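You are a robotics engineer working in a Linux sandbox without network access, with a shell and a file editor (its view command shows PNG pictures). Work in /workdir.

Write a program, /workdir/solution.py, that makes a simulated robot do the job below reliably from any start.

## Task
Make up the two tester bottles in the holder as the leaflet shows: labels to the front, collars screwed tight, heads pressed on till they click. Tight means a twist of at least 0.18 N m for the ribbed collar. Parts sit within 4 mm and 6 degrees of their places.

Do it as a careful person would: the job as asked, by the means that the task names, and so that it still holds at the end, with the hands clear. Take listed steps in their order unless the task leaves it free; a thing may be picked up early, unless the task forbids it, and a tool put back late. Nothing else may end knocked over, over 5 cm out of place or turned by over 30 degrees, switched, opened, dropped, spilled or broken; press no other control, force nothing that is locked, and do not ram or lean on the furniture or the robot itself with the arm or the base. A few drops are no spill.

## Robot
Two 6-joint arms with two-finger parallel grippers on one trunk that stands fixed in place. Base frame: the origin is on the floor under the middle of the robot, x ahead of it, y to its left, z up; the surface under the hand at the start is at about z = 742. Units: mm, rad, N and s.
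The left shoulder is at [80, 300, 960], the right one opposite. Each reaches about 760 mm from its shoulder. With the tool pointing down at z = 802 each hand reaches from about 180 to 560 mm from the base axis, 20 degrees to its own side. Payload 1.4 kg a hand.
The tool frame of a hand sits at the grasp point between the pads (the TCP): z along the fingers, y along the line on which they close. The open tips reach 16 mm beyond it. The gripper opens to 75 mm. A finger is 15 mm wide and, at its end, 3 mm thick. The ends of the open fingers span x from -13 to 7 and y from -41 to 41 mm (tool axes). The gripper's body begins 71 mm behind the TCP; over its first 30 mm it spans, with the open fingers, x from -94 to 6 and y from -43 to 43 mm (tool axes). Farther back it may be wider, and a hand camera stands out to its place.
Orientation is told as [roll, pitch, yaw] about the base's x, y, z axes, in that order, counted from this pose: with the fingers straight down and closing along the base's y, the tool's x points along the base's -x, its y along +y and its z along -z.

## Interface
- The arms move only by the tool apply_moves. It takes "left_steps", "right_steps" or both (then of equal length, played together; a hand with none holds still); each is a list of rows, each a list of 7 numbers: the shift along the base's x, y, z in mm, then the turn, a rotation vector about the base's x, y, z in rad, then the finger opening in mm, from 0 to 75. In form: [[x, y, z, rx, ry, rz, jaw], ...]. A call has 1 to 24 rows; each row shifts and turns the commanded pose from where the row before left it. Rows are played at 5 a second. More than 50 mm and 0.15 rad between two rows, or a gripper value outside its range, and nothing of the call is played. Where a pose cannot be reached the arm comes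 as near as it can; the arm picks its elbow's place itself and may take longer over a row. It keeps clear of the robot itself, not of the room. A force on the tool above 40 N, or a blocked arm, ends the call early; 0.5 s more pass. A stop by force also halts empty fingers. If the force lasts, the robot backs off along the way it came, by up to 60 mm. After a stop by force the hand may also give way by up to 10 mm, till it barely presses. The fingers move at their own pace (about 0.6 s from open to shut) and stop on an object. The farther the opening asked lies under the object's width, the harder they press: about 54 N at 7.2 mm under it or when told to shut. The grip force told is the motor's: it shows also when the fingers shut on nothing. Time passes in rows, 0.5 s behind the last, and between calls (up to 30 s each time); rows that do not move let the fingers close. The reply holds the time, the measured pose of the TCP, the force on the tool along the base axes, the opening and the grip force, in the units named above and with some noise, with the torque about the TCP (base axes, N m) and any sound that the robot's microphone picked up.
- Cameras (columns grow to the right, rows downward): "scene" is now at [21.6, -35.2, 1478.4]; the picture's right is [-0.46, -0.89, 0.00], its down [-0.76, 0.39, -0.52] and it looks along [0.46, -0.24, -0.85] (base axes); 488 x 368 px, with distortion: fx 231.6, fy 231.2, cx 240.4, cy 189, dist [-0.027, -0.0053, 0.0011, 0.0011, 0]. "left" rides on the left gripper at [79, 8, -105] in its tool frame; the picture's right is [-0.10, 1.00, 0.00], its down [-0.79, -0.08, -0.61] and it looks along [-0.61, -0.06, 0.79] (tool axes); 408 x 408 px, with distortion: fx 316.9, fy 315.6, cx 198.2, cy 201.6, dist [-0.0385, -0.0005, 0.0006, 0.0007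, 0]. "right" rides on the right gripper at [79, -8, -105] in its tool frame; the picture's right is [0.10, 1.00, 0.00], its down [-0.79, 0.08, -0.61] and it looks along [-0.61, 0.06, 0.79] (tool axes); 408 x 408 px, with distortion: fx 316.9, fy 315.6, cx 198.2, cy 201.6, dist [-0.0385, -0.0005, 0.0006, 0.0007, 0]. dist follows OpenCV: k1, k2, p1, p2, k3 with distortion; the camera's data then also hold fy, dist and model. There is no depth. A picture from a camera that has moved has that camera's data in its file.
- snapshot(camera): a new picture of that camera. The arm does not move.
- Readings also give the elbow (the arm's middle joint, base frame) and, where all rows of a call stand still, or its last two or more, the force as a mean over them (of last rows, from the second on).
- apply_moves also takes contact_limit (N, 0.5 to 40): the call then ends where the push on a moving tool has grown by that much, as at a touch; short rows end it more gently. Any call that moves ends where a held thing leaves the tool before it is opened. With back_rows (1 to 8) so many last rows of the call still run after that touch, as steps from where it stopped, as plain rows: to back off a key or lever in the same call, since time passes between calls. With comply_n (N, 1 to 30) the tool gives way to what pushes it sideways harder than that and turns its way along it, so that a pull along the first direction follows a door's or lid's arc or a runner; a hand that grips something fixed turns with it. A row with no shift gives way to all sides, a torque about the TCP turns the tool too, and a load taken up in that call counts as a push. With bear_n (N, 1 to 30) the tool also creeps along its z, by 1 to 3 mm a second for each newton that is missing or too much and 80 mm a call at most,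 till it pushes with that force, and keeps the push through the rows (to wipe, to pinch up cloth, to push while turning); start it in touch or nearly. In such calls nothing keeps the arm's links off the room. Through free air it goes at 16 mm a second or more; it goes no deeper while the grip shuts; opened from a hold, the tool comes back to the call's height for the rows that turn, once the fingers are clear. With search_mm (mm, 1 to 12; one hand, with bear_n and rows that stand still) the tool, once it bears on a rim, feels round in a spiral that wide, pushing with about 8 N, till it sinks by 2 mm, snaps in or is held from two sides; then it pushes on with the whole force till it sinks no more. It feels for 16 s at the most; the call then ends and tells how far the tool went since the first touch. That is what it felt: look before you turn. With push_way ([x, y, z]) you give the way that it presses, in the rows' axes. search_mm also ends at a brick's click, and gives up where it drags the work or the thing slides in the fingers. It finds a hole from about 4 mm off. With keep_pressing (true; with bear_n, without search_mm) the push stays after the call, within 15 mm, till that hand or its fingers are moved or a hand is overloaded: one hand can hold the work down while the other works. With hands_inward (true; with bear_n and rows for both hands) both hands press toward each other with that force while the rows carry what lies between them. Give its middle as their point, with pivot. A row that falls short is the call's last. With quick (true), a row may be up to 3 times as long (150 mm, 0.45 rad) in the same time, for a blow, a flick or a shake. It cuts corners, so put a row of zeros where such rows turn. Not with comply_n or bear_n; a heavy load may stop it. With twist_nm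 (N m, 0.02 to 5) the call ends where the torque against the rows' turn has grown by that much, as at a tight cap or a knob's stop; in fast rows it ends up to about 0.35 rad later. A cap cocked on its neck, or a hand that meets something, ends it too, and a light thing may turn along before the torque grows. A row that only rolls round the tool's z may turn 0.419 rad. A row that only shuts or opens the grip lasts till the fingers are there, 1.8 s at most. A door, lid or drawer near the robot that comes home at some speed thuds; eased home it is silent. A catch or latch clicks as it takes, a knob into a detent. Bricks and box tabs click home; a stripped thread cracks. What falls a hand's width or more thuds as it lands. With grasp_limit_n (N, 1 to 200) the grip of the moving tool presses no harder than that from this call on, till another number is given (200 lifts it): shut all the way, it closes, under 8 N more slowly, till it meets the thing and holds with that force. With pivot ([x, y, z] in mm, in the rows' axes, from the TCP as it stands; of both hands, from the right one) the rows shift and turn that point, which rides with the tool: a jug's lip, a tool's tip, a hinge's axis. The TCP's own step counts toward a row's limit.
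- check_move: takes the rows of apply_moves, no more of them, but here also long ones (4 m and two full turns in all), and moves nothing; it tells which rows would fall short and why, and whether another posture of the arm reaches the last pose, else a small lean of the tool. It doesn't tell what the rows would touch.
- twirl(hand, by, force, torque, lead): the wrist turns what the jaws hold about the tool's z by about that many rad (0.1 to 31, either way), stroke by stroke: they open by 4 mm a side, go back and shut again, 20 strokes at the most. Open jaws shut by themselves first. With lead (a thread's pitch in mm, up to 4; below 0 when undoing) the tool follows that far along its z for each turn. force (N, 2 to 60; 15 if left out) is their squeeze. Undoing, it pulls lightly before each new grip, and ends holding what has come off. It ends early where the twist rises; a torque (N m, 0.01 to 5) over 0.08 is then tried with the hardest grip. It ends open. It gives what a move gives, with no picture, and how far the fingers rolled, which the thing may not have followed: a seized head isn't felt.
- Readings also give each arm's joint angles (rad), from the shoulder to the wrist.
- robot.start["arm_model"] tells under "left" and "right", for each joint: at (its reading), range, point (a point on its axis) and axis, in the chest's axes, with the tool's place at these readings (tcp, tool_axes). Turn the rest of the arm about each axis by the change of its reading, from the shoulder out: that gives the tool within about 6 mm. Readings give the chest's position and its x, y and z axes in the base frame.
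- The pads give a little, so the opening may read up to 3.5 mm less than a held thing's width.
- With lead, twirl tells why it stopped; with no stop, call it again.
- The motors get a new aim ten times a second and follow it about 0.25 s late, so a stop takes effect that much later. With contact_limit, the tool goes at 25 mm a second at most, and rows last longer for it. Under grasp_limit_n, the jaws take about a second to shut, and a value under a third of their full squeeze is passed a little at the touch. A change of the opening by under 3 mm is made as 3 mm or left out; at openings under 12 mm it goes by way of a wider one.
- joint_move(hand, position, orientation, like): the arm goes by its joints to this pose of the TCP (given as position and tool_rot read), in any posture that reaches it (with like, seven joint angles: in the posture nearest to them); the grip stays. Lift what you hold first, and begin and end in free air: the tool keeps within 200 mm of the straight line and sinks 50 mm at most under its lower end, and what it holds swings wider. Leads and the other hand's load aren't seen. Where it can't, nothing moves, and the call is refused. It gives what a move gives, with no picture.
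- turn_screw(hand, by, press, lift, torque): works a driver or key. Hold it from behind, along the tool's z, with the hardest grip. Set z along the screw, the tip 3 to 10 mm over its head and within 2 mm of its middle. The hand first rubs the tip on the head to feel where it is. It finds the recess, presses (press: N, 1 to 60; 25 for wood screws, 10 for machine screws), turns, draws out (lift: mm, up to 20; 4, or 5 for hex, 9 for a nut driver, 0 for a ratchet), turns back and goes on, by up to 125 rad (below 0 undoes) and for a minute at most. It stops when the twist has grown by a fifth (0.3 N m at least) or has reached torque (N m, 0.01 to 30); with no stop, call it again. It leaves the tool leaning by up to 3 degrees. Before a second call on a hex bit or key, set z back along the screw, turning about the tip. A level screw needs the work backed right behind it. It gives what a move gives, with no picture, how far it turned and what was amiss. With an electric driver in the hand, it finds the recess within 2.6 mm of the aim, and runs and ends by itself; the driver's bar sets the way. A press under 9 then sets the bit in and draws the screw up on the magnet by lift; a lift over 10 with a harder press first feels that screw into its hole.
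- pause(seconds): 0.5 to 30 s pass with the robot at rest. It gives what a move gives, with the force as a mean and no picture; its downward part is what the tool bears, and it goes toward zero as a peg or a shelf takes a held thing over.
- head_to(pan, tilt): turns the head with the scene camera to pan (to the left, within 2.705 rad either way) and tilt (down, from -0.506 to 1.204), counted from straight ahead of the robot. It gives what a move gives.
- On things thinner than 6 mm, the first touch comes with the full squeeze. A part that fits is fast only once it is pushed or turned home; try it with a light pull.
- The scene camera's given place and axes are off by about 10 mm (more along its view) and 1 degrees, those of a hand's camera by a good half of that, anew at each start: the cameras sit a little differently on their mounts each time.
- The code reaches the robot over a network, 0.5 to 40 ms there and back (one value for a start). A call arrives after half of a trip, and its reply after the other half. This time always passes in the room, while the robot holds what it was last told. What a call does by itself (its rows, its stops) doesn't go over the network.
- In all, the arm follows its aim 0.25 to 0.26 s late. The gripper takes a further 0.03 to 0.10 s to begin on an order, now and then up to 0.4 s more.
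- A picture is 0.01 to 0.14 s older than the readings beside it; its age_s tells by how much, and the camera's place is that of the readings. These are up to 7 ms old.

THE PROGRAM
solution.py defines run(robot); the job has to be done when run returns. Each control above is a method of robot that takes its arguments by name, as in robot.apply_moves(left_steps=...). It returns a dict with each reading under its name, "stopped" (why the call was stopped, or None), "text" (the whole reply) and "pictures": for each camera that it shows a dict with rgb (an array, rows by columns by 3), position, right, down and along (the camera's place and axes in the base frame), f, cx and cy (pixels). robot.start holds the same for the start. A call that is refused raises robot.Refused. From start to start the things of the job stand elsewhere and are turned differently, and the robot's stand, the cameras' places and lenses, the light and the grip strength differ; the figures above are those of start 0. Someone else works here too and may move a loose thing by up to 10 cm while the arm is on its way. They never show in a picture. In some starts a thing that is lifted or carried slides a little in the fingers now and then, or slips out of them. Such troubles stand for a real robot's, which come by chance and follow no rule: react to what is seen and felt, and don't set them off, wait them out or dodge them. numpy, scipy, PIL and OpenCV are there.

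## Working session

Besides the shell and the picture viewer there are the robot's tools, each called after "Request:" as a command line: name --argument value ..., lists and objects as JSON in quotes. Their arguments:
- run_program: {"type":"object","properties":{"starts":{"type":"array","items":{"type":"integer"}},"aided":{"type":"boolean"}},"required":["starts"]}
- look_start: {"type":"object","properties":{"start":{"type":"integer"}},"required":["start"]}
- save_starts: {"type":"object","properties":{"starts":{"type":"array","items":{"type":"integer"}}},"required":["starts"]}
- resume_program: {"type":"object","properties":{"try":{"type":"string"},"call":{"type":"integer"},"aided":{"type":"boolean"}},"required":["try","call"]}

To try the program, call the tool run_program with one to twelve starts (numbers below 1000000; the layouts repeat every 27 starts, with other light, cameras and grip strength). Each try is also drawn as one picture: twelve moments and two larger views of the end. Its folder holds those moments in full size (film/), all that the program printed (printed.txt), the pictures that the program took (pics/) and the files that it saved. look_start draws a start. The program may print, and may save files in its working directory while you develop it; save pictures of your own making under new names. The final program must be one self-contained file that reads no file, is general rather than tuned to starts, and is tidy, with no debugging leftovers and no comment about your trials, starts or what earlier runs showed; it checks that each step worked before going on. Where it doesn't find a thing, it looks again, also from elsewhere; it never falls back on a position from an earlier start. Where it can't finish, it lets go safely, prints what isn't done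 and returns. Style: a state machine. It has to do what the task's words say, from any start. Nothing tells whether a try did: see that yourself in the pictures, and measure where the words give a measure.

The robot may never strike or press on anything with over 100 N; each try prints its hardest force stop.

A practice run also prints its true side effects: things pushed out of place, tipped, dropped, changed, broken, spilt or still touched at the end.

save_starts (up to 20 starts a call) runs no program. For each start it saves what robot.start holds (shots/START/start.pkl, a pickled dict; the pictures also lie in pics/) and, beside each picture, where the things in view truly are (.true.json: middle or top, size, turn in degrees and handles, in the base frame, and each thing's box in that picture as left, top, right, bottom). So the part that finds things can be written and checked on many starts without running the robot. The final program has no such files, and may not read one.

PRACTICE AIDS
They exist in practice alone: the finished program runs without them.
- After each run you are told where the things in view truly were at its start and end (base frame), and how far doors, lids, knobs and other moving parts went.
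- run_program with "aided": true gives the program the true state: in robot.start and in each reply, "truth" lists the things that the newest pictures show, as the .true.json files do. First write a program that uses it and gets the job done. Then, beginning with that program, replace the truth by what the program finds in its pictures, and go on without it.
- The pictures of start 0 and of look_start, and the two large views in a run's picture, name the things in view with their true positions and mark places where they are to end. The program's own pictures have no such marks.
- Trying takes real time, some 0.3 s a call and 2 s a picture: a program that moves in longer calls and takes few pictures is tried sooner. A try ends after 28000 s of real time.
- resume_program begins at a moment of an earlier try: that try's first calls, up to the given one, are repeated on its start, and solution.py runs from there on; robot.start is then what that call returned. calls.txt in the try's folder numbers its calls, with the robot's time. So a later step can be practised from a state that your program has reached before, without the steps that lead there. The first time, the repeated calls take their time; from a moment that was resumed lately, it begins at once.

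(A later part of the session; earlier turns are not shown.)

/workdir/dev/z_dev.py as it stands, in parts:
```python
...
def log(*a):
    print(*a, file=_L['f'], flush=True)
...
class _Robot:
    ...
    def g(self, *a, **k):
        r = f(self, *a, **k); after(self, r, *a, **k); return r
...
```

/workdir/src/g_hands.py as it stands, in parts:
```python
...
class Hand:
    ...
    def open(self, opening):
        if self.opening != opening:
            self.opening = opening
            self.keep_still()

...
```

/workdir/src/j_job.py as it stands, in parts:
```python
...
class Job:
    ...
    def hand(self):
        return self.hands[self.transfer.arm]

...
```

```bash
cd /workdir && ls && ls runs | tail -20 && wc -l src/*.py && cat mk.sh && cat dev/e15.py
```

```text
dev
ed.py
lg.sh
mk.sh
pics
runs
shots
solution.py
src
src_v1
src_v2
src_v3
src_v4
start0
tab.py
032_start27
032_start29
032_start30
032_start38
032_start40
032_start41
032_start47
032_start48
032_start49
032_start51
032_start52
032_start53
033_start1
033_start13
033_start15
033_start18
033_start20
033_start22
033_start25
033_start26
   182 src/a_geometry.py
   260 src/b_shapes.py
   142 src/c_vision.py
   385 src/d_world.py
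   130 src/e_finder.py
   339 src/f_planner.py
   143 src/g_hands.py
   102 src/h_eyes.py
   463 src/j_job.py
  2146 total
#!/bin/bash
# mk.sh [extra python lines | file]
cd /workdir; { for f in src/[a-y]_*.py; do cat $f; echo; done; cat dev/z_dev.py; for a in "$@"; do if [ -f "$a" ]; then cat "$a"; else echo "$a"; fi; done; } > solution.py; python3 -c "import solution"
def EXPERIMENT(job):
    rnd=np.random.default_rng(int(abs(job.robot.start['left_position'][2])*10))
    job.steps=[job.steps[i] for i in ([0,1,2,4,6] if rnd.random()<.5 else [0,1,3,5,7])]
    while job.state not in (State.TIGHTEN,State.DONE): job.advance()
    self=job; step, world = self.step, self.world
    arm, tools = self.planner.stroke(step)
    grips, swept = inverse(step.goal) @ tools, np.abs(np.unwrap(heading(tools)) - heading(tools[0]))
    self.transfer = Transfer(arm, step.hold, grips[0])
    hand, proud = self.hand, np.clip(origin(step.offset)[2], 0, step.proud)
    self.helper.park()
    hand.open(min(hand.opening, step.hold.opening))
    hand.travel(backed_off(shift(proud * Z) @ tools[0]))
    hand.open(step.hold.opening)
    self.eyes.look(arm.name)
    hand.move(shift(proud * Z) @ step.goal @ grips[0])
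    self.eyes.look(arm.name)
    log('LEAN',arm.name,180-tilt(tools[0])/DEG)
    def note(tag):
        _L['truth']=hand.reply['truth']; a,b,h=_true(step.part),_true(step.base),_true(world.holder)
        log(f"@@ {tag} Y{(b['yaw']-a['yaw'])%360:.0f} b{b['yaw']} t{b.get('tilt')} c{a['centre']} h{h and h['yaw']} hand{heading(arm.read_pose)/DEG:.1f} {origin(arm.read_pose)} g{arm.gap}/{hand.reply[arm.name+'_finger_force']} M{hand.reply[arm.name+'_moment']}")
    resisted=False
    while not resisted:
        heights = np.maximum(proud - swept / (2 * np.pi) * THREAD_PITCH, 0)
        tools = shift(heights[:, None] * Z) @ step.goal @ grips
        hand.shut(FIRM_GRIP)
        start = arm.pose
        resisted = hand.twist(shift(-0.7 * Z * (proud > 0)) @ tools, *SCREWING)
        turned = -heading(arm.pose @ inverse(start))
        _L['truth']=hand.reply['truth']; Y0=_true(step.base)['yaw']-_true(step.part)['yaw']; log('Y0',Y0%360)
        hand.open(step.hold.opening)
        proud = 0.0 if resisted else heights[-1]
        if not resisted: hand.follow(arm.solve(shift(proud * Z) @ step.goal @ grips[swept <= max(turned, 0)][::-1]), 45)
    def Ynow():
        _L['truth']=hand.reply['truth']; return _true(step.base)['yaw']-_true(step.part)['yaw']
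    def at(a): return step.goal@turn(Z,-np.asarray(a)*DEG)@grips[0]
    last=swept[-1]/DEG; a=turned/DEG
    for n in range(64):
        k=rnd.choice(list('ACWT')); b=rnd.uniform(20,last-45)
        hand.follow(arm.solve(at(np.linspace(a,b,8))),45)
        centred=rnd.random()<.5
        if centred: self.eyes.look(arm.name); hand.settle(at(b),0.4)
        note(f'{k}{int(centred)} back')
        start=arm.pose; rest=inverse(step.goal)@start
        hand.shut(FIRM_GRIP); note(k+' shut')
        if n<44 and wrap((Ynow()-Y0)*DEG)/DEG>5:
            hand.follow(arm.solve(at(np.linspace(b,b-20,4)[1:])),45); note(k+' undo'); b-=20
        hand.twist(at(np.linspace(b,last,8)), *(PROVING if n%3 else SCREWING)); note(k+' twist')
        a=-heading(arm.pose@inverse(at(0)))/DEG
        if k=='C': hand.settle(step.goal@turn(Z,heading(arm.pose@inverse(start)))@rest,0.4); note('C centre')
        if k=='T':
            hand.opening=step.hold.opening; hand.follow(arm.solve(at(a+np.linspace(1,3,3))),45); a+=3
        if k=='W': hand.open(75); note('W open'); hand.open(step.hold.opening)
        else: hand.open(step.hold.opening); note(k+' open')
```

```bash
cd /workdir && grep -E '^@@|LEAN|Y0' runs/033_start20/log.txt | head -50
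```

```text
LEAN right 40.000000000136566
Y0 103.0
Y0 211.0
Y0 321.0
Y0 70.0
Y0 179.0
Y0 288.0
Y0 10.0
@@ W0 back Y11 b-101.0 t0 c[436.0, -90.0, 907.0] h-100.0 hand-127.4 [437.3 -92.5 912.7] g48.1/0.1 M[-0.01, 0.05, 0.03]
@@ W shut Y10 b-101.0 t0 c[435.0, -90.0, 907.0] h-100.0 hand-127.3 [437.  -92.2 912.6] g31.1/41.4 M[0.01, 0.0, -0.01]
@@ W twist Y14 b-100.0 t1 c[435.0, -88.0, 907.0] h-100.0 hand-131.0 [436.5 -91.3 912.3] g30.9/41.1 M[0.0, -0.07, 0.06]
@@ W open Y14 b-101.0 t0 c[436.0, -90.0, 907.0] h-100.0 hand-131.4 [436.4 -90.9 911.9] g75.0/0.1 M[-0.02, 0.02, 0.02]
@@ A1 back Y14 b-101.0 t0 c[436.0, -90.0, 907.0] h-100.0 hand-129.3 [436.5 -94.4 912.3] g47.8/0.1 M[-0.04, -0.03, -0.04]
@@ A shut Y14 b-101.0 t1 c[437.0, -90.0, 907.0] h-100.0 hand-128.8 [437.6 -94.3 913.1] g31.2/40.1 M[-0.11, 0.07, -0.04]
@@ A twist Y25 b-102.0 t1 c[436.0, -89.0, 907.0] h-100.0 hand-139.5 [435.6 -92.1 913.1] g31.2/40.6 M[0.02, -0.06, -0.01]
@@ A open Y24 b-102.0 t0 c[436.0, -90.0, 907.0] h-100.0 hand-140.1 [435.6 -92.6 912.6] g48.2/0.1 M[0.04, -0.01, 0.04]
@@ C1 back Y24 b-102.0 t0 c[436.0, -90.0, 907.0] h-100.0 hand-160.1 [434.  -91.8 911.3] g48.2/0.1 M[0.04, -0.01, 0.02]
@@ C shut Y24 b-102.0 t1 c[436.0, -89.0, 907.0] h-100.0 hand-159.9 [434.3 -92.3 911. ] g30.0/41.2 M[-0.04, -0.03, 0.0]
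@@ C undo Y12 b-98.0 t0 c[436.0, -90.0, 907.0] h-100.0 hand-143.4 [435.6 -93.8 911.7] g30.0/41.4 M[0.07, -0.16, -0.56]
@@ C twist Y12 b-102.0 t1 c[434.0, -87.0, 908.0] h-100.0 hand-146.5 [433.4 -90.5 911.5] g30.0/41.1 M[0.01, -0.01, 0.07]
@@ C centre Y12 b-102.0 t1 c[435.0, -88.0, 908.0] h-100.0 hand-147.1 [434.7 -92.6 911.9] g30.0/40.9 M[0.03, -0.05, 0.05]
@@ C open Y12 b-102.0 t0 c[436.0, -90.0, 907.0] h-100.0 hand-147.7 [434.2 -93.6 911.1] g48.0/0.1 M[-0.02, -0.01, 0.02]
@@ C0 back Y12 b-102.0 t0 c[436.0, -90.0, 907.0] h-100.0 hand-136.8 [435.  -92.9 912.4] g48.0/0.1 M[0.01, 0.0, -0.03]
@@ C shut Y13 b-101.0 t1 c[434.0, -89.0, 907.0] h-100.0 hand-136.8 [435.  -92.9 911.9] g30.9/41.0 M[0.01, 0.01, -0.03]
@@ C twist Y13 b-98.0 t0 c[435.0, -90.0, 908.0] h-100.0 hand-139.2 [435.6 -92.1 912.2] g30.3/37.9 M[0.14, -0.03, -0.15]
@@ C centre Y13 b-98.0 t1 c[434.0, -90.0, 908.0] h-100.0 hand-139.3 [435.  -92.7 912.3] g30.3/37.8 M[0.1, 0.04, -0.09]
@@ C open Y13 b-99.0 t0 c[436.0, -90.0, 907.0] h-100.0 hand-139.3 [434.3 -92.7 913.2] g48.4/0.0 M[0.03, 0.0, -0.04]
@@ C0 back Y13 b-99.0 t0 c[436.0, -90.0, 907.0] h-100.0 hand-148.5 [432.9 -93.8 910.6] g48.4/0.0 M[-0.04, 0.04, 0.07]
@@ C shut Y13 b-99.0 t0 c[436.0, -90.0, 907.0] h-100.0 hand-148.5 [433.1 -94.3 910.7] g30.3/40.2 M[0.0, 0.0, 0.0]
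@@ C twist Y15 b-101.0 t1 c[436.0, -88.0, 908.0] h-100.0 hand-151.3 [432.8 -92.1 911.2] g30.3/40.2 M[-0.01, 0.02, -0.03]
@@ C centre Y14 b-102.0 t0 c[436.0, -90.0, 907.0] h-100.0 hand-152.4 [432.9 -94.1 910.7] g30.3/40.5 M[-0.03, -0.08, 0.01]
@@ C open Y14 b-102.0 t0 c[436.0, -90.0, 907.0] h-100.0 hand-152.5 [432.7 -93.9 910.4] g48.4/0.0 M[-0.04, -0.07, -0.02]
@@ C0 back Y14 b-102.0 t0 c[436.0, -90.0, 907.0] h-100.0 hand-155.0 [433.9 -90.9 911.7] g48.4/0.0 M[0.02, -0.01, 0.07]
@@ C shut Y14 b-102.0 t1 c[435.0, -89.0, 908.0] h-100.0 hand-155.4 [434.  -91.3 911. ] g30.6/41.5 M[-0.01, -0.01, 0.04]
@@ C twist Y14 b-102.0 t1 c[435.0, -88.0, 908.0] h-100.0 hand-155.6 [433.9 -90.5 911.2] g30.6/40.9 M[-0.01, 0.03, 0.06]
@@ C centre Y15 b-102.0 t1 c[435.0, -88.0, 908.0] h-100.0 hand-156.0 [434.3 -91.1 911.7] g30.6/41.0 M[-0.01, -0.03, 0.07]
@@ C open Y14 b-102.0 t0 c[436.0, -90.0, 907.0] h-100.0 hand-156.5 [434.2 -90.5 911.8] g47.5/0.1 M[-0.01, -0.07, 0.04]
@@ C1 back Y14 b-102.0 t0 c[436.0, -90.0, 907.0] h-100.0 hand-148.5 [435.  -94.6 911.5] g47.5/0.2 M[0.03, -0.03, -0.04]
@@ C shut Y14 b-102.0 t0 c[436.0, -90.0, 907.0] h-100.0 hand-148.5 [434.9 -94.4 911.8] g30.2/41.6 M[0.02, -0.03, -0.01]
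@@ C twist Y16 b-99.0 t0 c[435.0, -90.0, 907.0] h-100.0 hand-149.0 [434.3 -93.1 911.8] g30.2/41.2 M[-0.01, -0.02, -0.06]
@@ C centre Y16 b-99.0 t0 c[436.0, -90.0, 907.0] h-100.0 hand-149.4 [435.1 -94.5 911.7] g30.0/41.4 M[0.01, -0.06, 0.04]
@@ C open Y17 b-99.0 t0 c[436.0, -90.0, 907.0] h-100.0 hand-150.0 [434.8 -94.7 911.3] g48.0/0.0 M[-0.02, -0.06, -0.02]
@@ W1 back Y17 b-99.0 t0 c[436.0, -90.0, 907.0] h-100.0 hand-147.4 [436.3 -93.7 913.3] g48.0/0.0 M[-0.02, -0.02, 0.0]
@@ W shut Y16 b-99.0 t0 c[436.0, -90.0, 907.0] h-100.0 hand-147.1 [435.7 -93.6 912.4] g30.2/40.7 M[0.0, -0.05, 0.0]
@@ W undo Y358 b-98.0 t0 c[436.0, -91.0, 908.0] h-100.0 hand-128.1 [436.9 -95.7 913.6] g30.2/41.2 M[0.07, -0.17, -0.19]
@@ W twist Y4 b-102.0 t1 c[436.0, -89.0, 907.0] h-100.0 hand-137.1 [435.  -91.7 912.8] g30.2/40.5 M[-0.02, -0.03, 0.01]
@@ W open Y4 b-102.0 t0 c[436.0, -90.0, 907.0] h-100.0 hand-137.3 [434.9 -92.2 912.6] g74.6/0.1 M[-0.01, 0.04, 0.01]
@@ A1 back Y4 b-102.0 t0 c[436.0, -90.0, 907.0] h-100.0 hand-141.5 [434.6 -92.8 912.6] g48.5/0.1 M[-0.01, -0.02, 0.05]
@@ A shut Y4 b-102.0 t0 c[436.0, -90.0, 908.0] h-100.0 hand-141.6 [434.3 -93.5 912.3] g30.2/40.4 M[0.06, -0.01, 0.02]
@@ A twist Y6 b-102.0 t1 c[436.0, -88.0, 908.0] h-100.0 hand-143.3 [433.7 -91.  912.4] g30.2/41.1 M[-0.04, 0.01, 0.04]
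```

```bash
cd /workdir && cat > dev/ys5.py <<'E'
import re,glob,sys,numpy as np,collections
rows=[]
for f in sorted(glob.glob(f'runs/{sys.argv[1]}_start*/log.txt')):
    prev=None; lean=None; R=[]
    for l in open(f):
        if 'LEAN' in l: lean=l.split()[-2:]
        m=re.match(r'@@ (\S+) (\S+) Y(\S+) b(\S+) t(\S+) c\[(.*?)\] h(\S+) hand(\S+) \[(.*?)\] g(\S+)/(\S+) M\[(.*?)\]',l)
        if not m: continue
        Y=(float(m[3])+180)%360-180
        r=dict(f=f.split('/')[1],k=m[1],ph=m[2],Y=Y,b=float(m[4]),t=m[5],c=np.array(eval(m[6])),hand=float(m[8]),p=np.array(m[9].split(),float),g=float(m[10]),F=float(m[11]),M=np.array(eval(m[12])),prev=prev)
        prev=r; R.append(r)
    if not R: print(f,'none'); continue
    c0=np.median([r['c'] for r in R if r['ph']=='back'],0)
    for r in R: r['d']=r['c']-c0
    ev=[r for r in R if r['prev'] and r['ph'] in('open','shut','back','centre') and r['Y']-r['prev']['Y']<-2]
    print(f,lean,len(R),c0,len(ev))
    for r in ev: p=r['prev']; print('   ',r['k'],r['ph'],p['k'],p['Y'],'->',r['Y'],'g',p['g'],r['g'],'d',p['d'],r['d'],'b',p['b'],r['b'],'M',p['M'], 'rel',round((p['hand']-(p['b']-p['Y']))%36,1))
    rows+=R
cnt=collections.Counter(); ev=collections.Counter()
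for r in rows:
    if not r['prev']: continue
    key=(r['ph'],r['k'][0] if r['ph']!='shut' else r['prev']['k'][1])
    cnt[key]+=1; ev[key]+= r['Y']-r['prev']['Y']<-2
for k in sorted(cnt): print(k,ev[k],cnt[k])
E
python3 dev/ys5.py 033
```

```text
runs/033_start1/log.txt ['left', '40.000000000136566'] 288 [482.  45. 914.] 0
runs/033_start13/log.txt ['left', '40.000000000136566'] 282 [430.  74. 900.] 0
runs/033_start15/log.txt ['right', '30.000000000198497'] 277 [509. -75. 913.] 8
    T open T 116.0 -> 105.0 g 31.1 48.1 d [-1.  2.  1.] [ 0. -1.  0.] b -96.0 -96.0 M [-0.02 -0.01  0.05] rel 22.6
    T shut T1 105.0 -> 81.0 g 48.1 31.1 d [ 0. -1.  0.] [-2. -3.  1.] b -96.0 -96.0 M [ 0.    0.02 -0.02] rel 10.2
    T open T 106.0 -> 92.0 g 31.1 48.1 d [-2. -1.  1.] [1. 0. 0.] b -97.0 -96.0 M [ 0.05 -0.05  0.03] rel 22.2
    T open T 106.0 -> 97.0 g 29.9 48.1 d [1. 0. 0.] [1. 0. 0.] b -97.0 -95.0 M [ 0.03 -0.04  0.05] rel 2.7
    A shut A1 97.0 -> 88.0 g 48.1 30.8 d [1. 0. 0.] [ 0. -3.  1.] b -95.0 -98.0 M [ 0.01 -0.01 -0.06] rel 33.2
    W shut W1 109.0 -> 102.0 g 47.8 29.9 d [0. 0. 0.] [-1. -2.  1.] b -96.0 -98.0 M [ 0.03 -0.01  0.03] rel 6.0
    A shut A1 107.0 -> 104.0 g 47.8 30.4 d [0. 0. 0.] [2. 1. 1.] b -98.0 -97.0 M [ 0.    0.   -0.05] rel 1.2
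    A open A 109.0 -> 90.0 g 30.4 48.3 d [0. 3. 2.] [0. 0. 0.] b -97.0 -96.0 M [ 0.   -0.01  0.07] rel 33.9
runs/033_start18/log.txt ['left', '50.00000000009615'] 308 [525.  70. 913.] 3
    T open T 77.0 -> 53.0 g 30.8 47.9 d [5. 1. 1.] [3. 0. 0.] b -95.0 -93.0 M [-0.01  0.02  0.09] rel 33.1
    W shut W1 79.0 -> 75.0 g 47.9 30.4 d [4. 0. 0.] [ 4. -1.  1.] b -95.0 -95.0 M [ 0.01  0.   -0.01] rel 7.0
    A open A 138.0 -> 131.0 g 30.1 47.9 d [3. 2. 2.] [2. 0. 0.] b -94.0 -93.0 M [-0.05 -0.04  0.04] rel 10.8
runs/033_start20/log.txt ['right', '40.000000000136566'] 279 [436. -90. 907.] 3
    W open W 12.0 -> -12.0 g 30.0 74.8 d [-1.  3.  1.] [0. 0. 0.] b -102.0 -100.0 M [ 0.   -0.04  0.07] rel 2.9
    T shut T0 19.0 -> 10.0 g 47.7 31.1 d [0. 0. 0.] [1. 0. 1.] b -102.0 -102.0 M [ 0.02 -0.04  0.01] rel 31.4
    W open W 14.0 -> 0.0 g 30.9 75.0 d [0. 3. 0.] [0. 0. 0.] b -101.0 -100.0 M [ 0.02  0.01 -0.01] rel 24.5
runs/033_start22/log.txt ['right', '40.000000000136595'] 272 [ 467. -173.  909.] 4
    W shut W0 -72.0 -> -80.0 g 48.0 30.6 d [0. 0. 0.] [ 0. -1.  1.] b -105.0 -105.0 M [-0.02  0.05 -0.07] rel 14.8
    C shut C0 -76.0 -> -82.0 g 48.0 30.9 d [0. 0. 0.] [-1. -1.  1.] b -104.0 -105.0 M [ 0.02 -0.03  0.01] rel 28.2
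    C shut C0 -73.0 -> -84.0 g 48.0 30.0 d [0. 0. 0.] [2. 0. 2.] b -104.0 -103.0 M [0.   0.02 0.01] rel 13.7
    C open C -75.0 -> -82.0 g 30.0 48.0 d [1. 0. 0.] [-1.  0.  0.] b -104.0 -101.0 M [-0.04 -0.01  0.05] rel 1.3
runs/033_start25/log.txt ['right', '50.00000000009615'] 284 [518. -15. 911.] 21
    C open C 33.0 -> 10.0 g 31.2 48.2 d [-1. -1.  0.] [0. 0. 0.] b -91.0 -89.0 M [-0.03 -0.05 -0.01] rel 13.1
    T open T 82.0 -> 78.0 g 31.1 48.1 d [-2. -1.  1.] [0. 1. 0.] b -90.0 -88.0 M [ 0.02 -0.09  0.  ] rel 17.0
    A shut A0 92.0 -> 69.0 g 48.1 30.0 d [0. 0. 0.] [-1. -2.  1.] b -91.0 -91.0 M [ 0.   -0.04 -0.04] rel 21.8
    W shut W1 87.0 -> 77.0 g 47.6 30.6 d [0. 0. 0.] [1. 2. 0.] b -90.0 -91.0 M [ 0.   -0.02 -0.01] rel 15.9
    W open W 92.0 -> -5.0 g 31.2 74.9 d [ 0.  3. -1.] [0. 0. 0.] b -91.0 -89.0 M [-0.1  0.1  0.1] rel 19.7
    T shut T1 29.0 -> 25.0 g 48.0 31.2 d [0. 0. 0.] [4. 2. 1.] b -91.0 -90.0 M [-0.05  0.03  0.03] rel 27.0
    T open T 30.0 -> 13.0 g 31.2 48.2 d [2. 4. 1.] [0. 0. 0.] b -90.0 -88.0 M [ 0.01 -0.04  0.04] rel 24.2
    W shut W1 36.0 -> 31.0 g 48.1 30.7 d [0. 0. 0.] [ 0. -1.  1.] b -90.0 -91.0 M [-0.01  0.01  0.04] rel 10.8
    A shut A1 32.0 -> 26.0 g 48.0 31.3 d [0. 0. 0.] [-1.  1.  1.] b -90.0 -91.0 M [ 0.04  0.   -0.02] rel 26.3
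    A open A 30.0 -> 24.0 g 31.2 48.2 d [-1.  4.  1.] [0. 0. 0.] b -91.0 -89.0 M [ 0.02 -0.07  0.01] rel 20.9
    A open A 42.0 -> -1.0 g 30.9 48.0 d [0. 3. 0.] [0. 0. 0.] b -90.0 -88.0 M [-0.03  0.    0.02] rel 25.1
    A open A 62.0 -> 14.0 g 30.2 48.1 d [-2. -1.  1.] [0. 1. 0.] b -89.0 -89.0 M [ 0.01 -0.05  0.01] rel 34.0
    A open A 30.0 -> 10.0 g 30.4 48.4 d [-1.  2.  0.] [1. 1. 0.] b -91.0 -90.0 M [-0.01 -0.05  0.09] rel 32.0
    W open W 36.0 -> 8.0 g 30.6 75.0 d [-1.  2.  0.] [0. 1. 0.] b -90.0 -89.0 M [ 0.03 -0.04  0.04] rel 29.0
    A open A 29.0 -> 22.0 g 30.2 48.1 d [-1.  2.  0.] [0. 0. 0.] b -91.0 -89.0 M [-0.03  0.05  0.06] rel 0.7
    C shut C1 36.0 -> 32.0 g 47.7 31.2 d [0. 0. 0.] [0. 2. 1.] b -91.0 -91.0 M [0.01 0.   0.  ] rel 21.9
    W open W 60.0 -> 33.0 g 30.2 74.5 d [-1.  2.  0.] [0. 0. 0.] b -90.0 -89.0 M [ 0.04 -0.06  0.05] rel 1.8
    T open T 37.0 -> 3.0 g 31.1 48.1 d [0. 2. 0.] [0. 0. 0.] b -91.0 -89.0 M [-0.04  0.08  0.02] rel 17.1
    C shut C0 33.0 -> 25.0 g 48.0 30.9 d [0. 1. 0.] [1. 1. 0.] b -90.0 -91.0 M [ 0.03  0.   -0.04] rel 31.2
    A shut A0 34.0 -> 21.0 g 47.8 30.2 d [0. 0. 0.] [2. 1. 0.] b -91.0 -89.0 M [-0.06  0.09  0.05] rel 11.8
    A open A 35.0 -> 20.0 g 30.9 47.8 d [-1.  3.  0.] [0. 0. 0.] b -91.0 -91.0 M [ 0.   -0.05  0.  ] rel 26.0
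runs/033_start26/log.txt ['left', '50.00000000009615'] 285 [454. -78. 917.] 0
('back', 'A') 0 131
('back', 'C') 0 110
('back', 'T') 0 116
('back', 'W') 0 147
('centre', 'C') 0 113
('open', 'A') 8 131
('open', 'C') 2 113
('open', 'T') 7 118
('open', 'W') 5 150
('shut', '0') 7 239
('shut', '1') 10 273
('twist', 'A') 0 131
('twist', 'C') 0 113
('twist', 'T') 0 118
('twist', 'W') 0 150
('undo', 'A') 16 34
('undo', 'C') 11 23
('undo', 'T') 7 19
('undo', 'W') 23 38
```

```bash
cd /workdir && cat src/j_job.py
```

```text
# ------------------------------------------------------------------------------------------ job

BOTTLE_HOLD = Hold(height=147, width=23.4, force=25, pad=(-2, 0, 4))
RING_HOLD = Hold(height=10.5, width=36.5, force=12, pad=(0, 0, 9))
PUMP_HOLD = Hold(height=166, width=11.4, force=20, pad=(-1, 0, 6))
COLLAR_HOLD = Hold(height=13, width=32, force=20, pad=(-1, 0, 7),
                   spare=Hold(height=10, width=32, force=20, pad=(0, 0, 10.5)))
HEAD_HOLD = Hold(height=16, width=24, force=30, pad=(-1, 0, 6), azimuths=(-20, -10, 0, 10, 20, 160, 170, 180, 190, 200),
                 spare=Hold(height=14.5, width=24, force=20, pad=(0, 0, 12), azimuths=(-130, -50, 0, 50, 130, 180)))
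PUMP_SEAT = NECK_TOP - FLANGE
RACK_PLACES = shift([(RACK_X, y, RACK_TOP - FLANGE) for y in (RACK_HOLE_Y, -RACK_HOLE_Y)])
THREAD_LENGTH, THREAD_PITCH = 6.0, 3.0
FIRM_GRIP, HARDEST_PRESS = 45, 31
SCREWING, PROVING = (29, 0.45), (11, 0.38)  # the pace of a stroke and the twist that ends it
SETBACKS_PER_STEP, PICKS_PER_STEP = 8, 16


def leaflet(world):
    """The steps in the leaflet's order, the green bottle's part before the pink one's."""
    steps = [Step(bottle, BOTTLE_HOLD, world.holder, shift((POCKET_X, y, PLATE_TOP)), (POCKET_TOP - PLATE_TOP,))
             for bottle, y in zip(world.bottles, (POCKET_Y, -POCKET_Y))]
    for parts, hold, seat, gates, proud in ((world.rings, RING_HOLD, SHOULDER_TOP, (NECK_TOP - SHOULDER_TOP,), 0),
                                            (world.pumps, PUMP_HOLD, PUMP_SEAT, (FLANGE + 2, 36), 0),
                                            (world.collars, COLLAR_HOLD, NECK_TOP - 15, (53, 35, 25, 16), THREAD_LENGTH),
                                            (world.heads, HEAD_HOLD, PUMP_SEAT + STEM_STEP, (STEM_TOP - STEM_STEP,), 0)):
        steps += [Step(part, hold, bottle, shift(seat * Z), gates, proud) for part, bottle in zip(parts, world.bottles)]
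    return steps


class State(Enum):
    SURVEY = auto()
    INSPECT = auto()
    CHOOSE = auto()
    LOCATE = auto()
    PICK = auto()
    RAKE = auto()
    SET_ASIDE = auto()
    CARRY = auto()
    INSERT = auto()
    PRESS = auto()
    RELEASE = auto()
    CHECK = auto()
    TIGHTEN = auto()
    RECOVER = auto()
    FINISH = auto()
    DONE = auto()


class Job:
    """The state machine. Each state is a method that gives the next state, or raises Trouble."""

    def __init__(self, robot):
        self.robot, self.world = robot, World(robot.start)
        self.planner = Planner(self.world)
        self.hands = {arm: Hand(robot, self.planner, arm) for arm in self.world.arms.values()}
        self.eyes = Eyes(robot, self.planner, self.hands)
        self.steps = leaflet(self.world)
        self.step, self.transfer = self.steps[0], None
        self.state = self.fallback = State.SURVEY

    @property
    def hand(self):
        return self.hands[self.transfer.arm]

    @property
    def helper(self):
        return self.hands[self.world.other(self.transfer.arm)]

    def run(self):
        while self.state is not State.DONE:
            self.advance()

    def advance(self):
        try:
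            self.state = getattr(self, self.state.name.lower())()
        except (Trouble, self.robot.Refused) as trouble:
            print(f"{self.step}: {trouble}")
            self.step.setbacks += 1
            self.state = State.RECOVER if self.step.setbacks <= SETBACKS_PER_STEP else State.FINISH

    def survey(self):
        """Clears the view and finds the large things with the head's camera, or else with the raised hands."""
        world, (left, right) = self.world, self.hands.values()
        for hand in (left, right):
            hand.swing()
            self.eyes.set_camera(hand.arm)
        wanted = [world.holder, world.pump_board, *world.bottles, world.bottle_board]
        for hand, angle in ((None, 0), (None, 25), (None, -25), (left, -20), (right, -20)):
            if hand:
                hand.swing(angle * DEG)
            else:
                self.robot.head_to(pan=angle * DEG, tilt=1.0)
            self.eyes.look(hand.arm.name if hand else "scene")
            for thing in wanted:
                if not thing.known:
                    self.eyes.find(thing, origin(world.holder.pose) if world.holder.known else BENCH_MIDDLE, 480)
            if all(thing.known for thing in wanted):
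                for bottle in world.bottles:
                    self.eyes.find(bottle, origin(bottle.pose), 50)
                self.fallback = State.INSPECT
                return State.INSPECT
        raise Trouble("not found: " + ", ".join(thing.name for thing in wanted if not thing.known))

    def inspect(self):
        """Looks at the work with each hand, which finds the small parts and the arm's own errors."""
        world = self.world
        for arm, board, parts in ((world.arms["left"], world.bottle_board, world.rings),
                                  (world.arms["right"], world.pump_board, world.collars + world.heads)):
            middle = carry(world.holder.pose, 30 * Z)
            for part in parts:
                world.lose(part, board.pose)
            self.hands[world.other(arm)].park()
            self.eyes.go_and_look(arm, middle, distance=400, behind=[world.holder])
            for aside in (-25 * DEG, 25 * DEG):
                spot = carry(board.pose, 60 * Z)
                matches = self.eyes.go_and_look(arm, spot, arm.bearing(spot) + aside, 300)
                for part in parts:
                    if not part.known or matches[part].due > 30 and matches[part].share < 0.65:
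                        self.eyes.find(part, spot, 220)
            if board is world.pump_board:
                for pump, place in zip(world.pumps, board.pose @ RACK_PLACES):
                    world.put(pump, place, spread((1, 1, 0), (1.5, 1.5, 0.3)), board, frame=place @ shift(FLANGE * Z))
                self.eyes.go_and_look(arm, carry(board.pose, (RACK_X, 0, RACK_TOP)), distance=260, dip=20 * DEG, behind=[board])
            for aside in (-30 * DEG, 30 * DEG):
                self.eyes.go_and_look(arm, middle, arm.bearing(middle) + aside, 240, behind=[world.holder])
            self.hands[arm].park()
        self.fallback = State.CHOOSE
        return State.CHOOSE

    def choose(self):
        """Takes the first step that is not done, after a glance whether the large things still stand where they did."""
        step = next((step for step in self.steps if not step.done), None)
        if step is None:
            return State.FINISH
        self.step = step
        self.eyes.glance("scene")
        if step.placed:
            return State.TIGHTEN
        if not step.part.known:
            return State.LOCATE
        if not step.part.hand:
            return State.PICK
        return State.CARRY if self.transfer.stop is None else State.SET_ASIDE

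    def views_of(self, point, dip, behind=()):
        """Brings one hand's camera after the other to see a point."""
        for arm in sorted(self.hands, key=lambda arm: -arm.side * point[1]):
            self.hands[self.world.other(arm)].park()
            azimuth = arm.bearing(point) + self.world.random.normal(0, 0.15 * self.step.setbacks)
            if self.eyes.go_and_look(arm, point, azimuth, 260, dip, behind):
                yield arm

    def locate(self):
        """Searches for the part: in the seat or the rack that it may have dropped into, then on the bench, from
        the place where it was last seen outward."""
        world, step, part = self.world, self.step, self.step.part
        last = carry(part.pose, part.shape.middle) * (X + Y) + origin(world.table.pose) * Z
        nests = [(step.base, step.seat @ shift(step.proud * Z), State.CHECK)]
        nests += [(world.pump_board, place, State.PICK) for pump, place in zip(world.pumps, RACK_PLACES) if pump is part]
        for base, place, onward in nests:
            pinch = place @ shift(step.hold.height * Z)
            if np.linalg.norm((origin(base.pose @ pinch) - last)[:2]) < 70:
                for _ in self.views_of(origin(base.pose @ pinch), 25 * DEG, [base, *world.stack_on(base)]):
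                    if self.eyes.confirm(part, base.pose @ place, base.pose @ pinch, base):
                        return onward
        for spot in self.search_spots(last):
            for _ in self.views_of(spot + 55 * Z, 55 * DEG):
                if self.eyes.find(part, spot, 250):
                    return State.PICK
        raise Trouble("it is nowhere to be seen")

    def search_spots(self, last):
        """Where to look: at the last place, where the head's camera makes the part out, and round about."""
        part = self.step.part
        yield last
        for hand in self.hands.values():
            hand.park()
        self.eyes.look("scene")
        if self.eyes.find(part, last, 450):
            self.world.lose(part)
            yield carry(part.pose, part.shape.middle)
        yield from last + 170 * compass(6)

    def pick(self):
        """Goes up to the part under the hand's camera, grips it and lifts it free."""
        self.step.picks += 1
        if self.step.picks > PICKS_PER_STEP:
            raise Trouble("no grip on it has served")
        if not self.plan_transfer():
            return State.RAKE
        world, part = self.world, self.step.part
        hand, arm, hold, grip = self.hand, self.transfer.arm, self.transfer.hold, self.transfer.grip
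        self.helper.park()
        hand.open(min(hand.opening, hold.opening))
        hand.travel(backed_off(part.pose @ grip))
        hand.open(hold.opening)
        world.loosen(part, spread((0, 0, 3), (2, 2, 0)), shift(origin(part.pose @ grip)))
        self.expect(self.eyes.glance(arm.name)[part].good)
        self.check_nozzle()
        hand.move(backed_off(part.pose @ grip, 18))
        self.expect(not self.eyes.look(arm.name)[part].bad)
        hand.settle(part.pose @ grip, 0.8)
        self.expect(not self.eyes.look(arm.name)[part].bad)
        lift = self.planner.lift_height(part)
        hand.shut(hold.force)
        if not -5 < arm.gap - hold.width < 2:
            raise Trouble("the fingers missed it")
        self.take_up()
        hand.move(shift(lift * Z) @ arm.pose)
        return State.CHOOSE

    def plan_transfer(self):
        """Finds a grip, with a narrow opening if need be. Of two parts that are alike, the other may go first."""
        step = self.step
        alike = [each for each in self.steps if each.part.shape is step.part.shape and each.part.known and not each.placed]
        for slack, each in itertools.product((16, 8), alike):
            self.transfer = self.planner.transfer(replace(step, part=each.part), slack)
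            if self.transfer:
                step.part, each.part = each.part, step.part
                return True
        return False

    def rake(self):
        """Draws a part that can't be gripped where it is into the open with the shut fingers."""
        part = self.step.part
        arm, (outside, *tools), run = self.planner.rake(self.step)
        hand, ways = self.hands[arm], shift(-origin(part.pose)) @ tools
        self.hands[self.world.other(arm)].park()
        hand.open(0.0)
        hand.travel(outside)
        for way in ways:
            self.eyes.look(arm.name)
            hand.move(shift(origin(part.pose)) @ way, 6)
        hand.move(outside)
        self.world.lose(part, shift(run) @ part.pose)
        return State.LOCATE

    def expect(self, seen):
        """Gives up a part that is not seen at its place for lost."""
        if not seen:
            self.world.lose(self.step.part)
            raise Trouble("it is not where it was")

    def check_nozzle(self):
        if self.step.part in self.world.heads and not self.eyes.heading_holds(self.step.part):
            raise Trouble("its nozzle points another way than it seemed")

    def take_up(self):
        """Enters the part as held: the fingers have brought its axis into their middle plane."""
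        part, arm = self.step.part, self.transfer.arm
        across, pinch = arm.pose[:3, 1], carry(part.pose, self.transfer.hold.height * Z)
        centred = aligned(part.pose, z_axis(part.pose) - across * (across @ z_axis(part.pose)), pinch)
        centred = shift(across * (across @ (origin(arm.pose) - pinch))) @ centred
        self.world.put(part, centred, spread(3, (1.5, 0.7, 1.5)), beside=arm, hand=arm, frame=arm.pose)

    def tool_for(self, goal):
        """The tool pose that brings the held part to a goal; a round part keeps its heading."""
        part = self.step.part
        if part.shape.round:
            goal = pose(aligned(part.pose, z_axis(goal))[:3, :3], origin(goal))
        return goal @ inverse(part.local)

    def watch(self, sway=0.0):
        """Looks with both hands how the held part sits in the fingers and over its base, which a touch may sway."""
        world, part, base, tool = self.world, self.step.part, self.step.base, self.hand.arm.pose
        if base in world.bottles:
            world.jostle(world.stack_on(base), spread((0.5, 0.5, 0.3), (0.3, 0.3, 0)), base.pose)
            world.tie(base, world.holder, aligned(base.pose, z_axis(world.holder.pose)), spread((sway + 0.1, sway + 0.1, 90), 100))
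        self.world.loosen(part, spread(0.7, 0.4), tool)
        return [self.eyes.track(part, hand.arm.name, spread((2, 6, 2), (3, 1, 3)), tool) for hand in (self.hand, self.helper)]

    def bring_helper(self, points, behind):
        """Has the free hand look at the held part from the side."""
        arm = self.transfer.arm
        facing = np.arctan2(-arm.pose[0, 1], arm.pose[1, 1])
        return self.eyes.go_and_look(self.helper.arm, points, facing + arm.side * 85 * DEG, 220, 20 * DEG, behind)

    def set_aside(self):
        """Puts the part down on the table, to take it again with another grip."""
        part, hand = self.step.part, self.hand
        stop = self.planner.nearest_stop(part, self.transfer.hold) if self.transfer.stop is None else self.transfer.stop
        self.helper.park()
        hand.travel(shift(30 * Z) @ stop @ inverse(part.local))
        self.bring_helper(carry(part.pose, part.shape.middle), [part])
        self.watch()
        hand.move(self.tool_for(shift(6 * Z) @ stop), 6)
        self.watch()
        hand.move(self.tool_for(stop), 3)
        self.let_go()
        self.world.set_down(part, stop, 3)
        hand.withdraw()
        self.eyes.look(hand.arm.name)
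        return State.CHOOSE

    def let_go(self):
        part, hand = self.step.part, self.hand
        self.world.put(part, part.pose, spread(2, 2), beside=part, frame=hand.arm.pose)
        hand.open(self.transfer.hold.opening)

    def carry(self):
        """Brings the part over its seat."""
        step, hand, arm = self.step, self.hand, self.transfer.arm
        part, rise = step.part, step.entry + self.planner.HOVER
        tools = step.goal @ turn(Z, np.arange(0, 360, 5) * DEG if part.shape.round else np.zeros(1)) @ inverse(part.local)
        stack = self.world.stack_on(step.base)
        cost = self.planner.handling_cost(arm, tools, rise, self.transfer.hold, stack + [part])
        if not np.isfinite(cost.min()):
            return State.SET_ASIDE
        self.helper.park()
        hand.travel(shift(rise * Z) @ tools[cost.argmin()])
        self.world.jostle(stack, spread((0, 0, 1), (1, 1, 0)), step.base.pose)
        self.world.loosen(part, spread((1, 3, 1), (1.5, 0.3, 1.5)), arm.pose)
        if self.bring_helper(carry(step.goal, np.outer(step.entry + np.array([-10, 0, 15]), Z)), stack + [part])[step.base].bad:
            raise Trouble(f"the {step.base.name} is not where it was")
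        if not any(match.good for match in self.watch()):
            raise Trouble("it can't be made out in the fingers")
        if np.linalg.norm(step_between(arm.pose, self.tool_for(step.goal))[:3]) > 14 * DEG:
            raise Trouble("it has turned in the fingers")
        return State.PRESS if part in self.world.heads else State.INSERT

    def line_up(self, above):
        """Steers the held part by sight to a point in the frame of its seat."""
        for _ in range(4):
            self.hand.settle(self.tool_for(self.step.goal @ shift(above)), 0.7)
            self.watch()
            if np.linalg.norm((origin(self.step.offset) - above)[:2]) < 1:
                break

    def insert(self):
        """Lowers the part through each narrow place; where it catches, it is lifted and tried a little aside."""
        step, hand = self.step, self.hand
        for gate in step.gates:
            for tries, aside in enumerate([0 * Z, 0 * Z, *1.3 * compass(4)]):
                if tries or gate == step.entry or np.linalg.norm(origin(step.offset) - (gate + 4) * Z) > 1.5:
                    self.line_up((gate + 4) * Z + aside)
                hand.move(self.tool_for(step.goal @ shift((gate - 6) * Z + aside)), 5)
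                self.watch(sway=2)
                if origin(step.offset)[2] < gate - 2:
                    break
            else:
                raise Trouble("it catches on the way to its seat")
        hand.move(self.tool_for(step.goal @ shift((step.proud + 0.3) * Z)), 5)
        return State.RELEASE

    def press(self):
        """Presses the head on until it clicks. It can't be turned after that, so its nozzle is checked first."""
        step, hand = self.step, self.hand
        hand.shut(FIRM_GRIP)
        self.eyes.look(hand.arm.name)
        self.check_nozzle()
        self.line_up((step.entry + 3) * Z)
        hand.move(self.tool_for(step.goal @ shift((step.entry - 2) * Z)), 3)
        home = self.tool_for(step.goal)
        step.done = hand.press(home, HARDEST_PRESS)
        hand.move(home)
        return State.RELEASE

    def release(self):
        self.world.jostle(self.world.stack_on(self.step.base), spread((0, 0, 0.5), (0.7, 0.7, 0)), self.step.base.pose)
        self.let_go()
        self.hand.withdraw()
        return State.CHECK

    def check(self):
        """Sees whether the part stays at its seat."""
        step, world = self.step, self.world
        pinch = step.part.pose @ shift(step.hold.height * Z)
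        matches = [self.eyes.track(step.part, arm.name, spread(5, 4), pinch)
                   for arm in sorted(self.hands, key=lambda arm: -np.linalg.norm(origin(arm.pose) - origin(pinch)))]
        seen = any(match.good for match in matches)
        self.expect(seen or step.done)
        if not seen or not step.sits(step.proud):
            raise Trouble("it does not sit right")
        if step.part in world.heads and not step.done and origin(step.offset)[2] > 1.2:
            raise Trouble("it did not click")
        world.tie(step.part, step.base, self.levelled(step.proud), spread((0.3, 0.3, 30), (3, 3, 0.4)))
        step.placed, step.done = True, not step.proud
        return State.CHOOSE

    def levelled(self, height):
        """The part's pose at a height over its seat, turned as it is now."""
        goal = self.step.goal
        return pose(aligned(self.step.part.pose, z_axis(goal))[:3, :3], carry(goal, height * Z))

    def tighten(self):
        """Screws the collar down stroke by stroke, until it has twice withstood the twist from a new grip."""
        step, world = self.step, self.world
        arm, tools = self.planner.stroke(step)
        grips, swept = inverse(step.goal) @ tools, np.abs(np.unwrap(heading(tools)) - heading(tools[0]))
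        self.transfer = Transfer(arm, step.hold, grips[0])
        hand, proud = self.hand, np.clip(origin(step.offset)[2], 0, step.proud)
        self.helper.park()
        hand.open(min(hand.opening, step.hold.opening))
        hand.travel(backed_off(shift(proud * Z) @ tools[0]))
        hand.open(step.hold.opening)
        if self.eyes.look(arm.name)[step.part].bad:
            raise Trouble("it is not where it was")
        hand.move(shift(proud * Z) @ step.goal @ grips[0])
        self.eyes.look(arm.name)
        withstood, resisted = 0, False
        for _ in range(int(6 * np.pi / swept[-1]) + 14):
            heights = np.maximum(proud - swept / (2 * np.pi) * THREAD_PITCH, 0)
            tools = shift(heights[:, None] * Z) @ step.goal @ grips
            hand.shut(FIRM_GRIP)
            start = arm.pose
            resisted = hand.twist(shift(-0.7 * Z * (proud > 0)) @ tools, *(PROVING if resisted else SCREWING))
            turned = -heading(arm.pose @ inverse(start))
            hand.open(step.hold.opening)
            withstood = withstood + 1 if resisted and turned < 5 * DEG else 0
            if withstood == 2:
                break
            proud = 0.0 if resisted else heights[-1]
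            hand.follow(arm.solve(shift(proud * Z) @ step.goal @ grips[swept <= max(turned, 0)][::-1]), 45)
        hand.withdraw()
        world.jostle(world.stack_on(step.base), spread((0.1, 0.1, 2), (1.5, 1.5, 0)), step.base.pose)
        for each in self.steps:
            if each.base is step.base and each.placed:
                play = 1.2 if each.part in world.rings else 0.4
                world.put(each.part, each.goal, spread((0.2, 0.2, 0), (play, play, 2 if each is step else 0.3)), step.base,
                          frame=step.goal)
        if not self.eyes.look(arm.name)[step.part].good or not step.sits() or withstood < 2:
            raise Trouble("it did not go down tight")
        step.done = True
        return State.CHOOSE

    def recover(self):
        """Gets the hands clear after a setback, and notes a part that has left the fingers. A head that is on its
        stem is never pulled at; any other part that keeps giving trouble is taken anew."""
        step = self.step
        for arm, hand in self.hands.items():
            hand.keep_still()
            if hand.load and arm.gap < 3:
                self.world.lose(hand.load)
            if hand.load in self.world.heads and step.is_in():
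                return State.RELEASE
            if hand.load:
                hand.withdraw(shift(self.planner.lift_height(hand.load) * Z) @ arm.pose)
            elif min(self.planner.clearance(arm, arm.joints)) < 12:
                hand.open(hand.opening or min(arm.gap + 12, WIDE_OPEN))
                hand.withdraw()
        if step.part.hand and step.setbacks % 2 == 0:
            return State.SET_ASIDE
        for hand in sorted(self.hands.values(), key=lambda hand: hand.load is not None):
            hand.park()
        return self.fallback

    def finish(self):
        """Puts down what is still held, draws the hands clear and tells what is not done."""
        for means in (self.release,) if self.step.is_in() else (self.set_aside, self.release):
            with contextlib.suppress(Trouble, self.robot.Refused):
                if self.step.part.hand:
                    means()
        for hand in self.hands.values():
            with contextlib.suppress(Trouble, self.robot.Refused):
                hand.park()
        undone = [str(step) for step in self.steps if not (step.placed and step.done)]
        print("Not done: " + "; ".join(undone) if undone else "Both testers are made up.")
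        return State.DONE


def run(robot):
    Job(robot).run()
```

```bash
cd /workdir && grep -E '^@@|LEAN|Y0' runs/033_start25/log.txt | grep -v ' back' | awk '{ if($1=="@@") {print $2,$3,$4,$5,$11,$(NF-3),$(NF)} else print}' | sed 's/hand//' | head -130 | paste - - - | column -t
```

```text
bash: column: command not found
```

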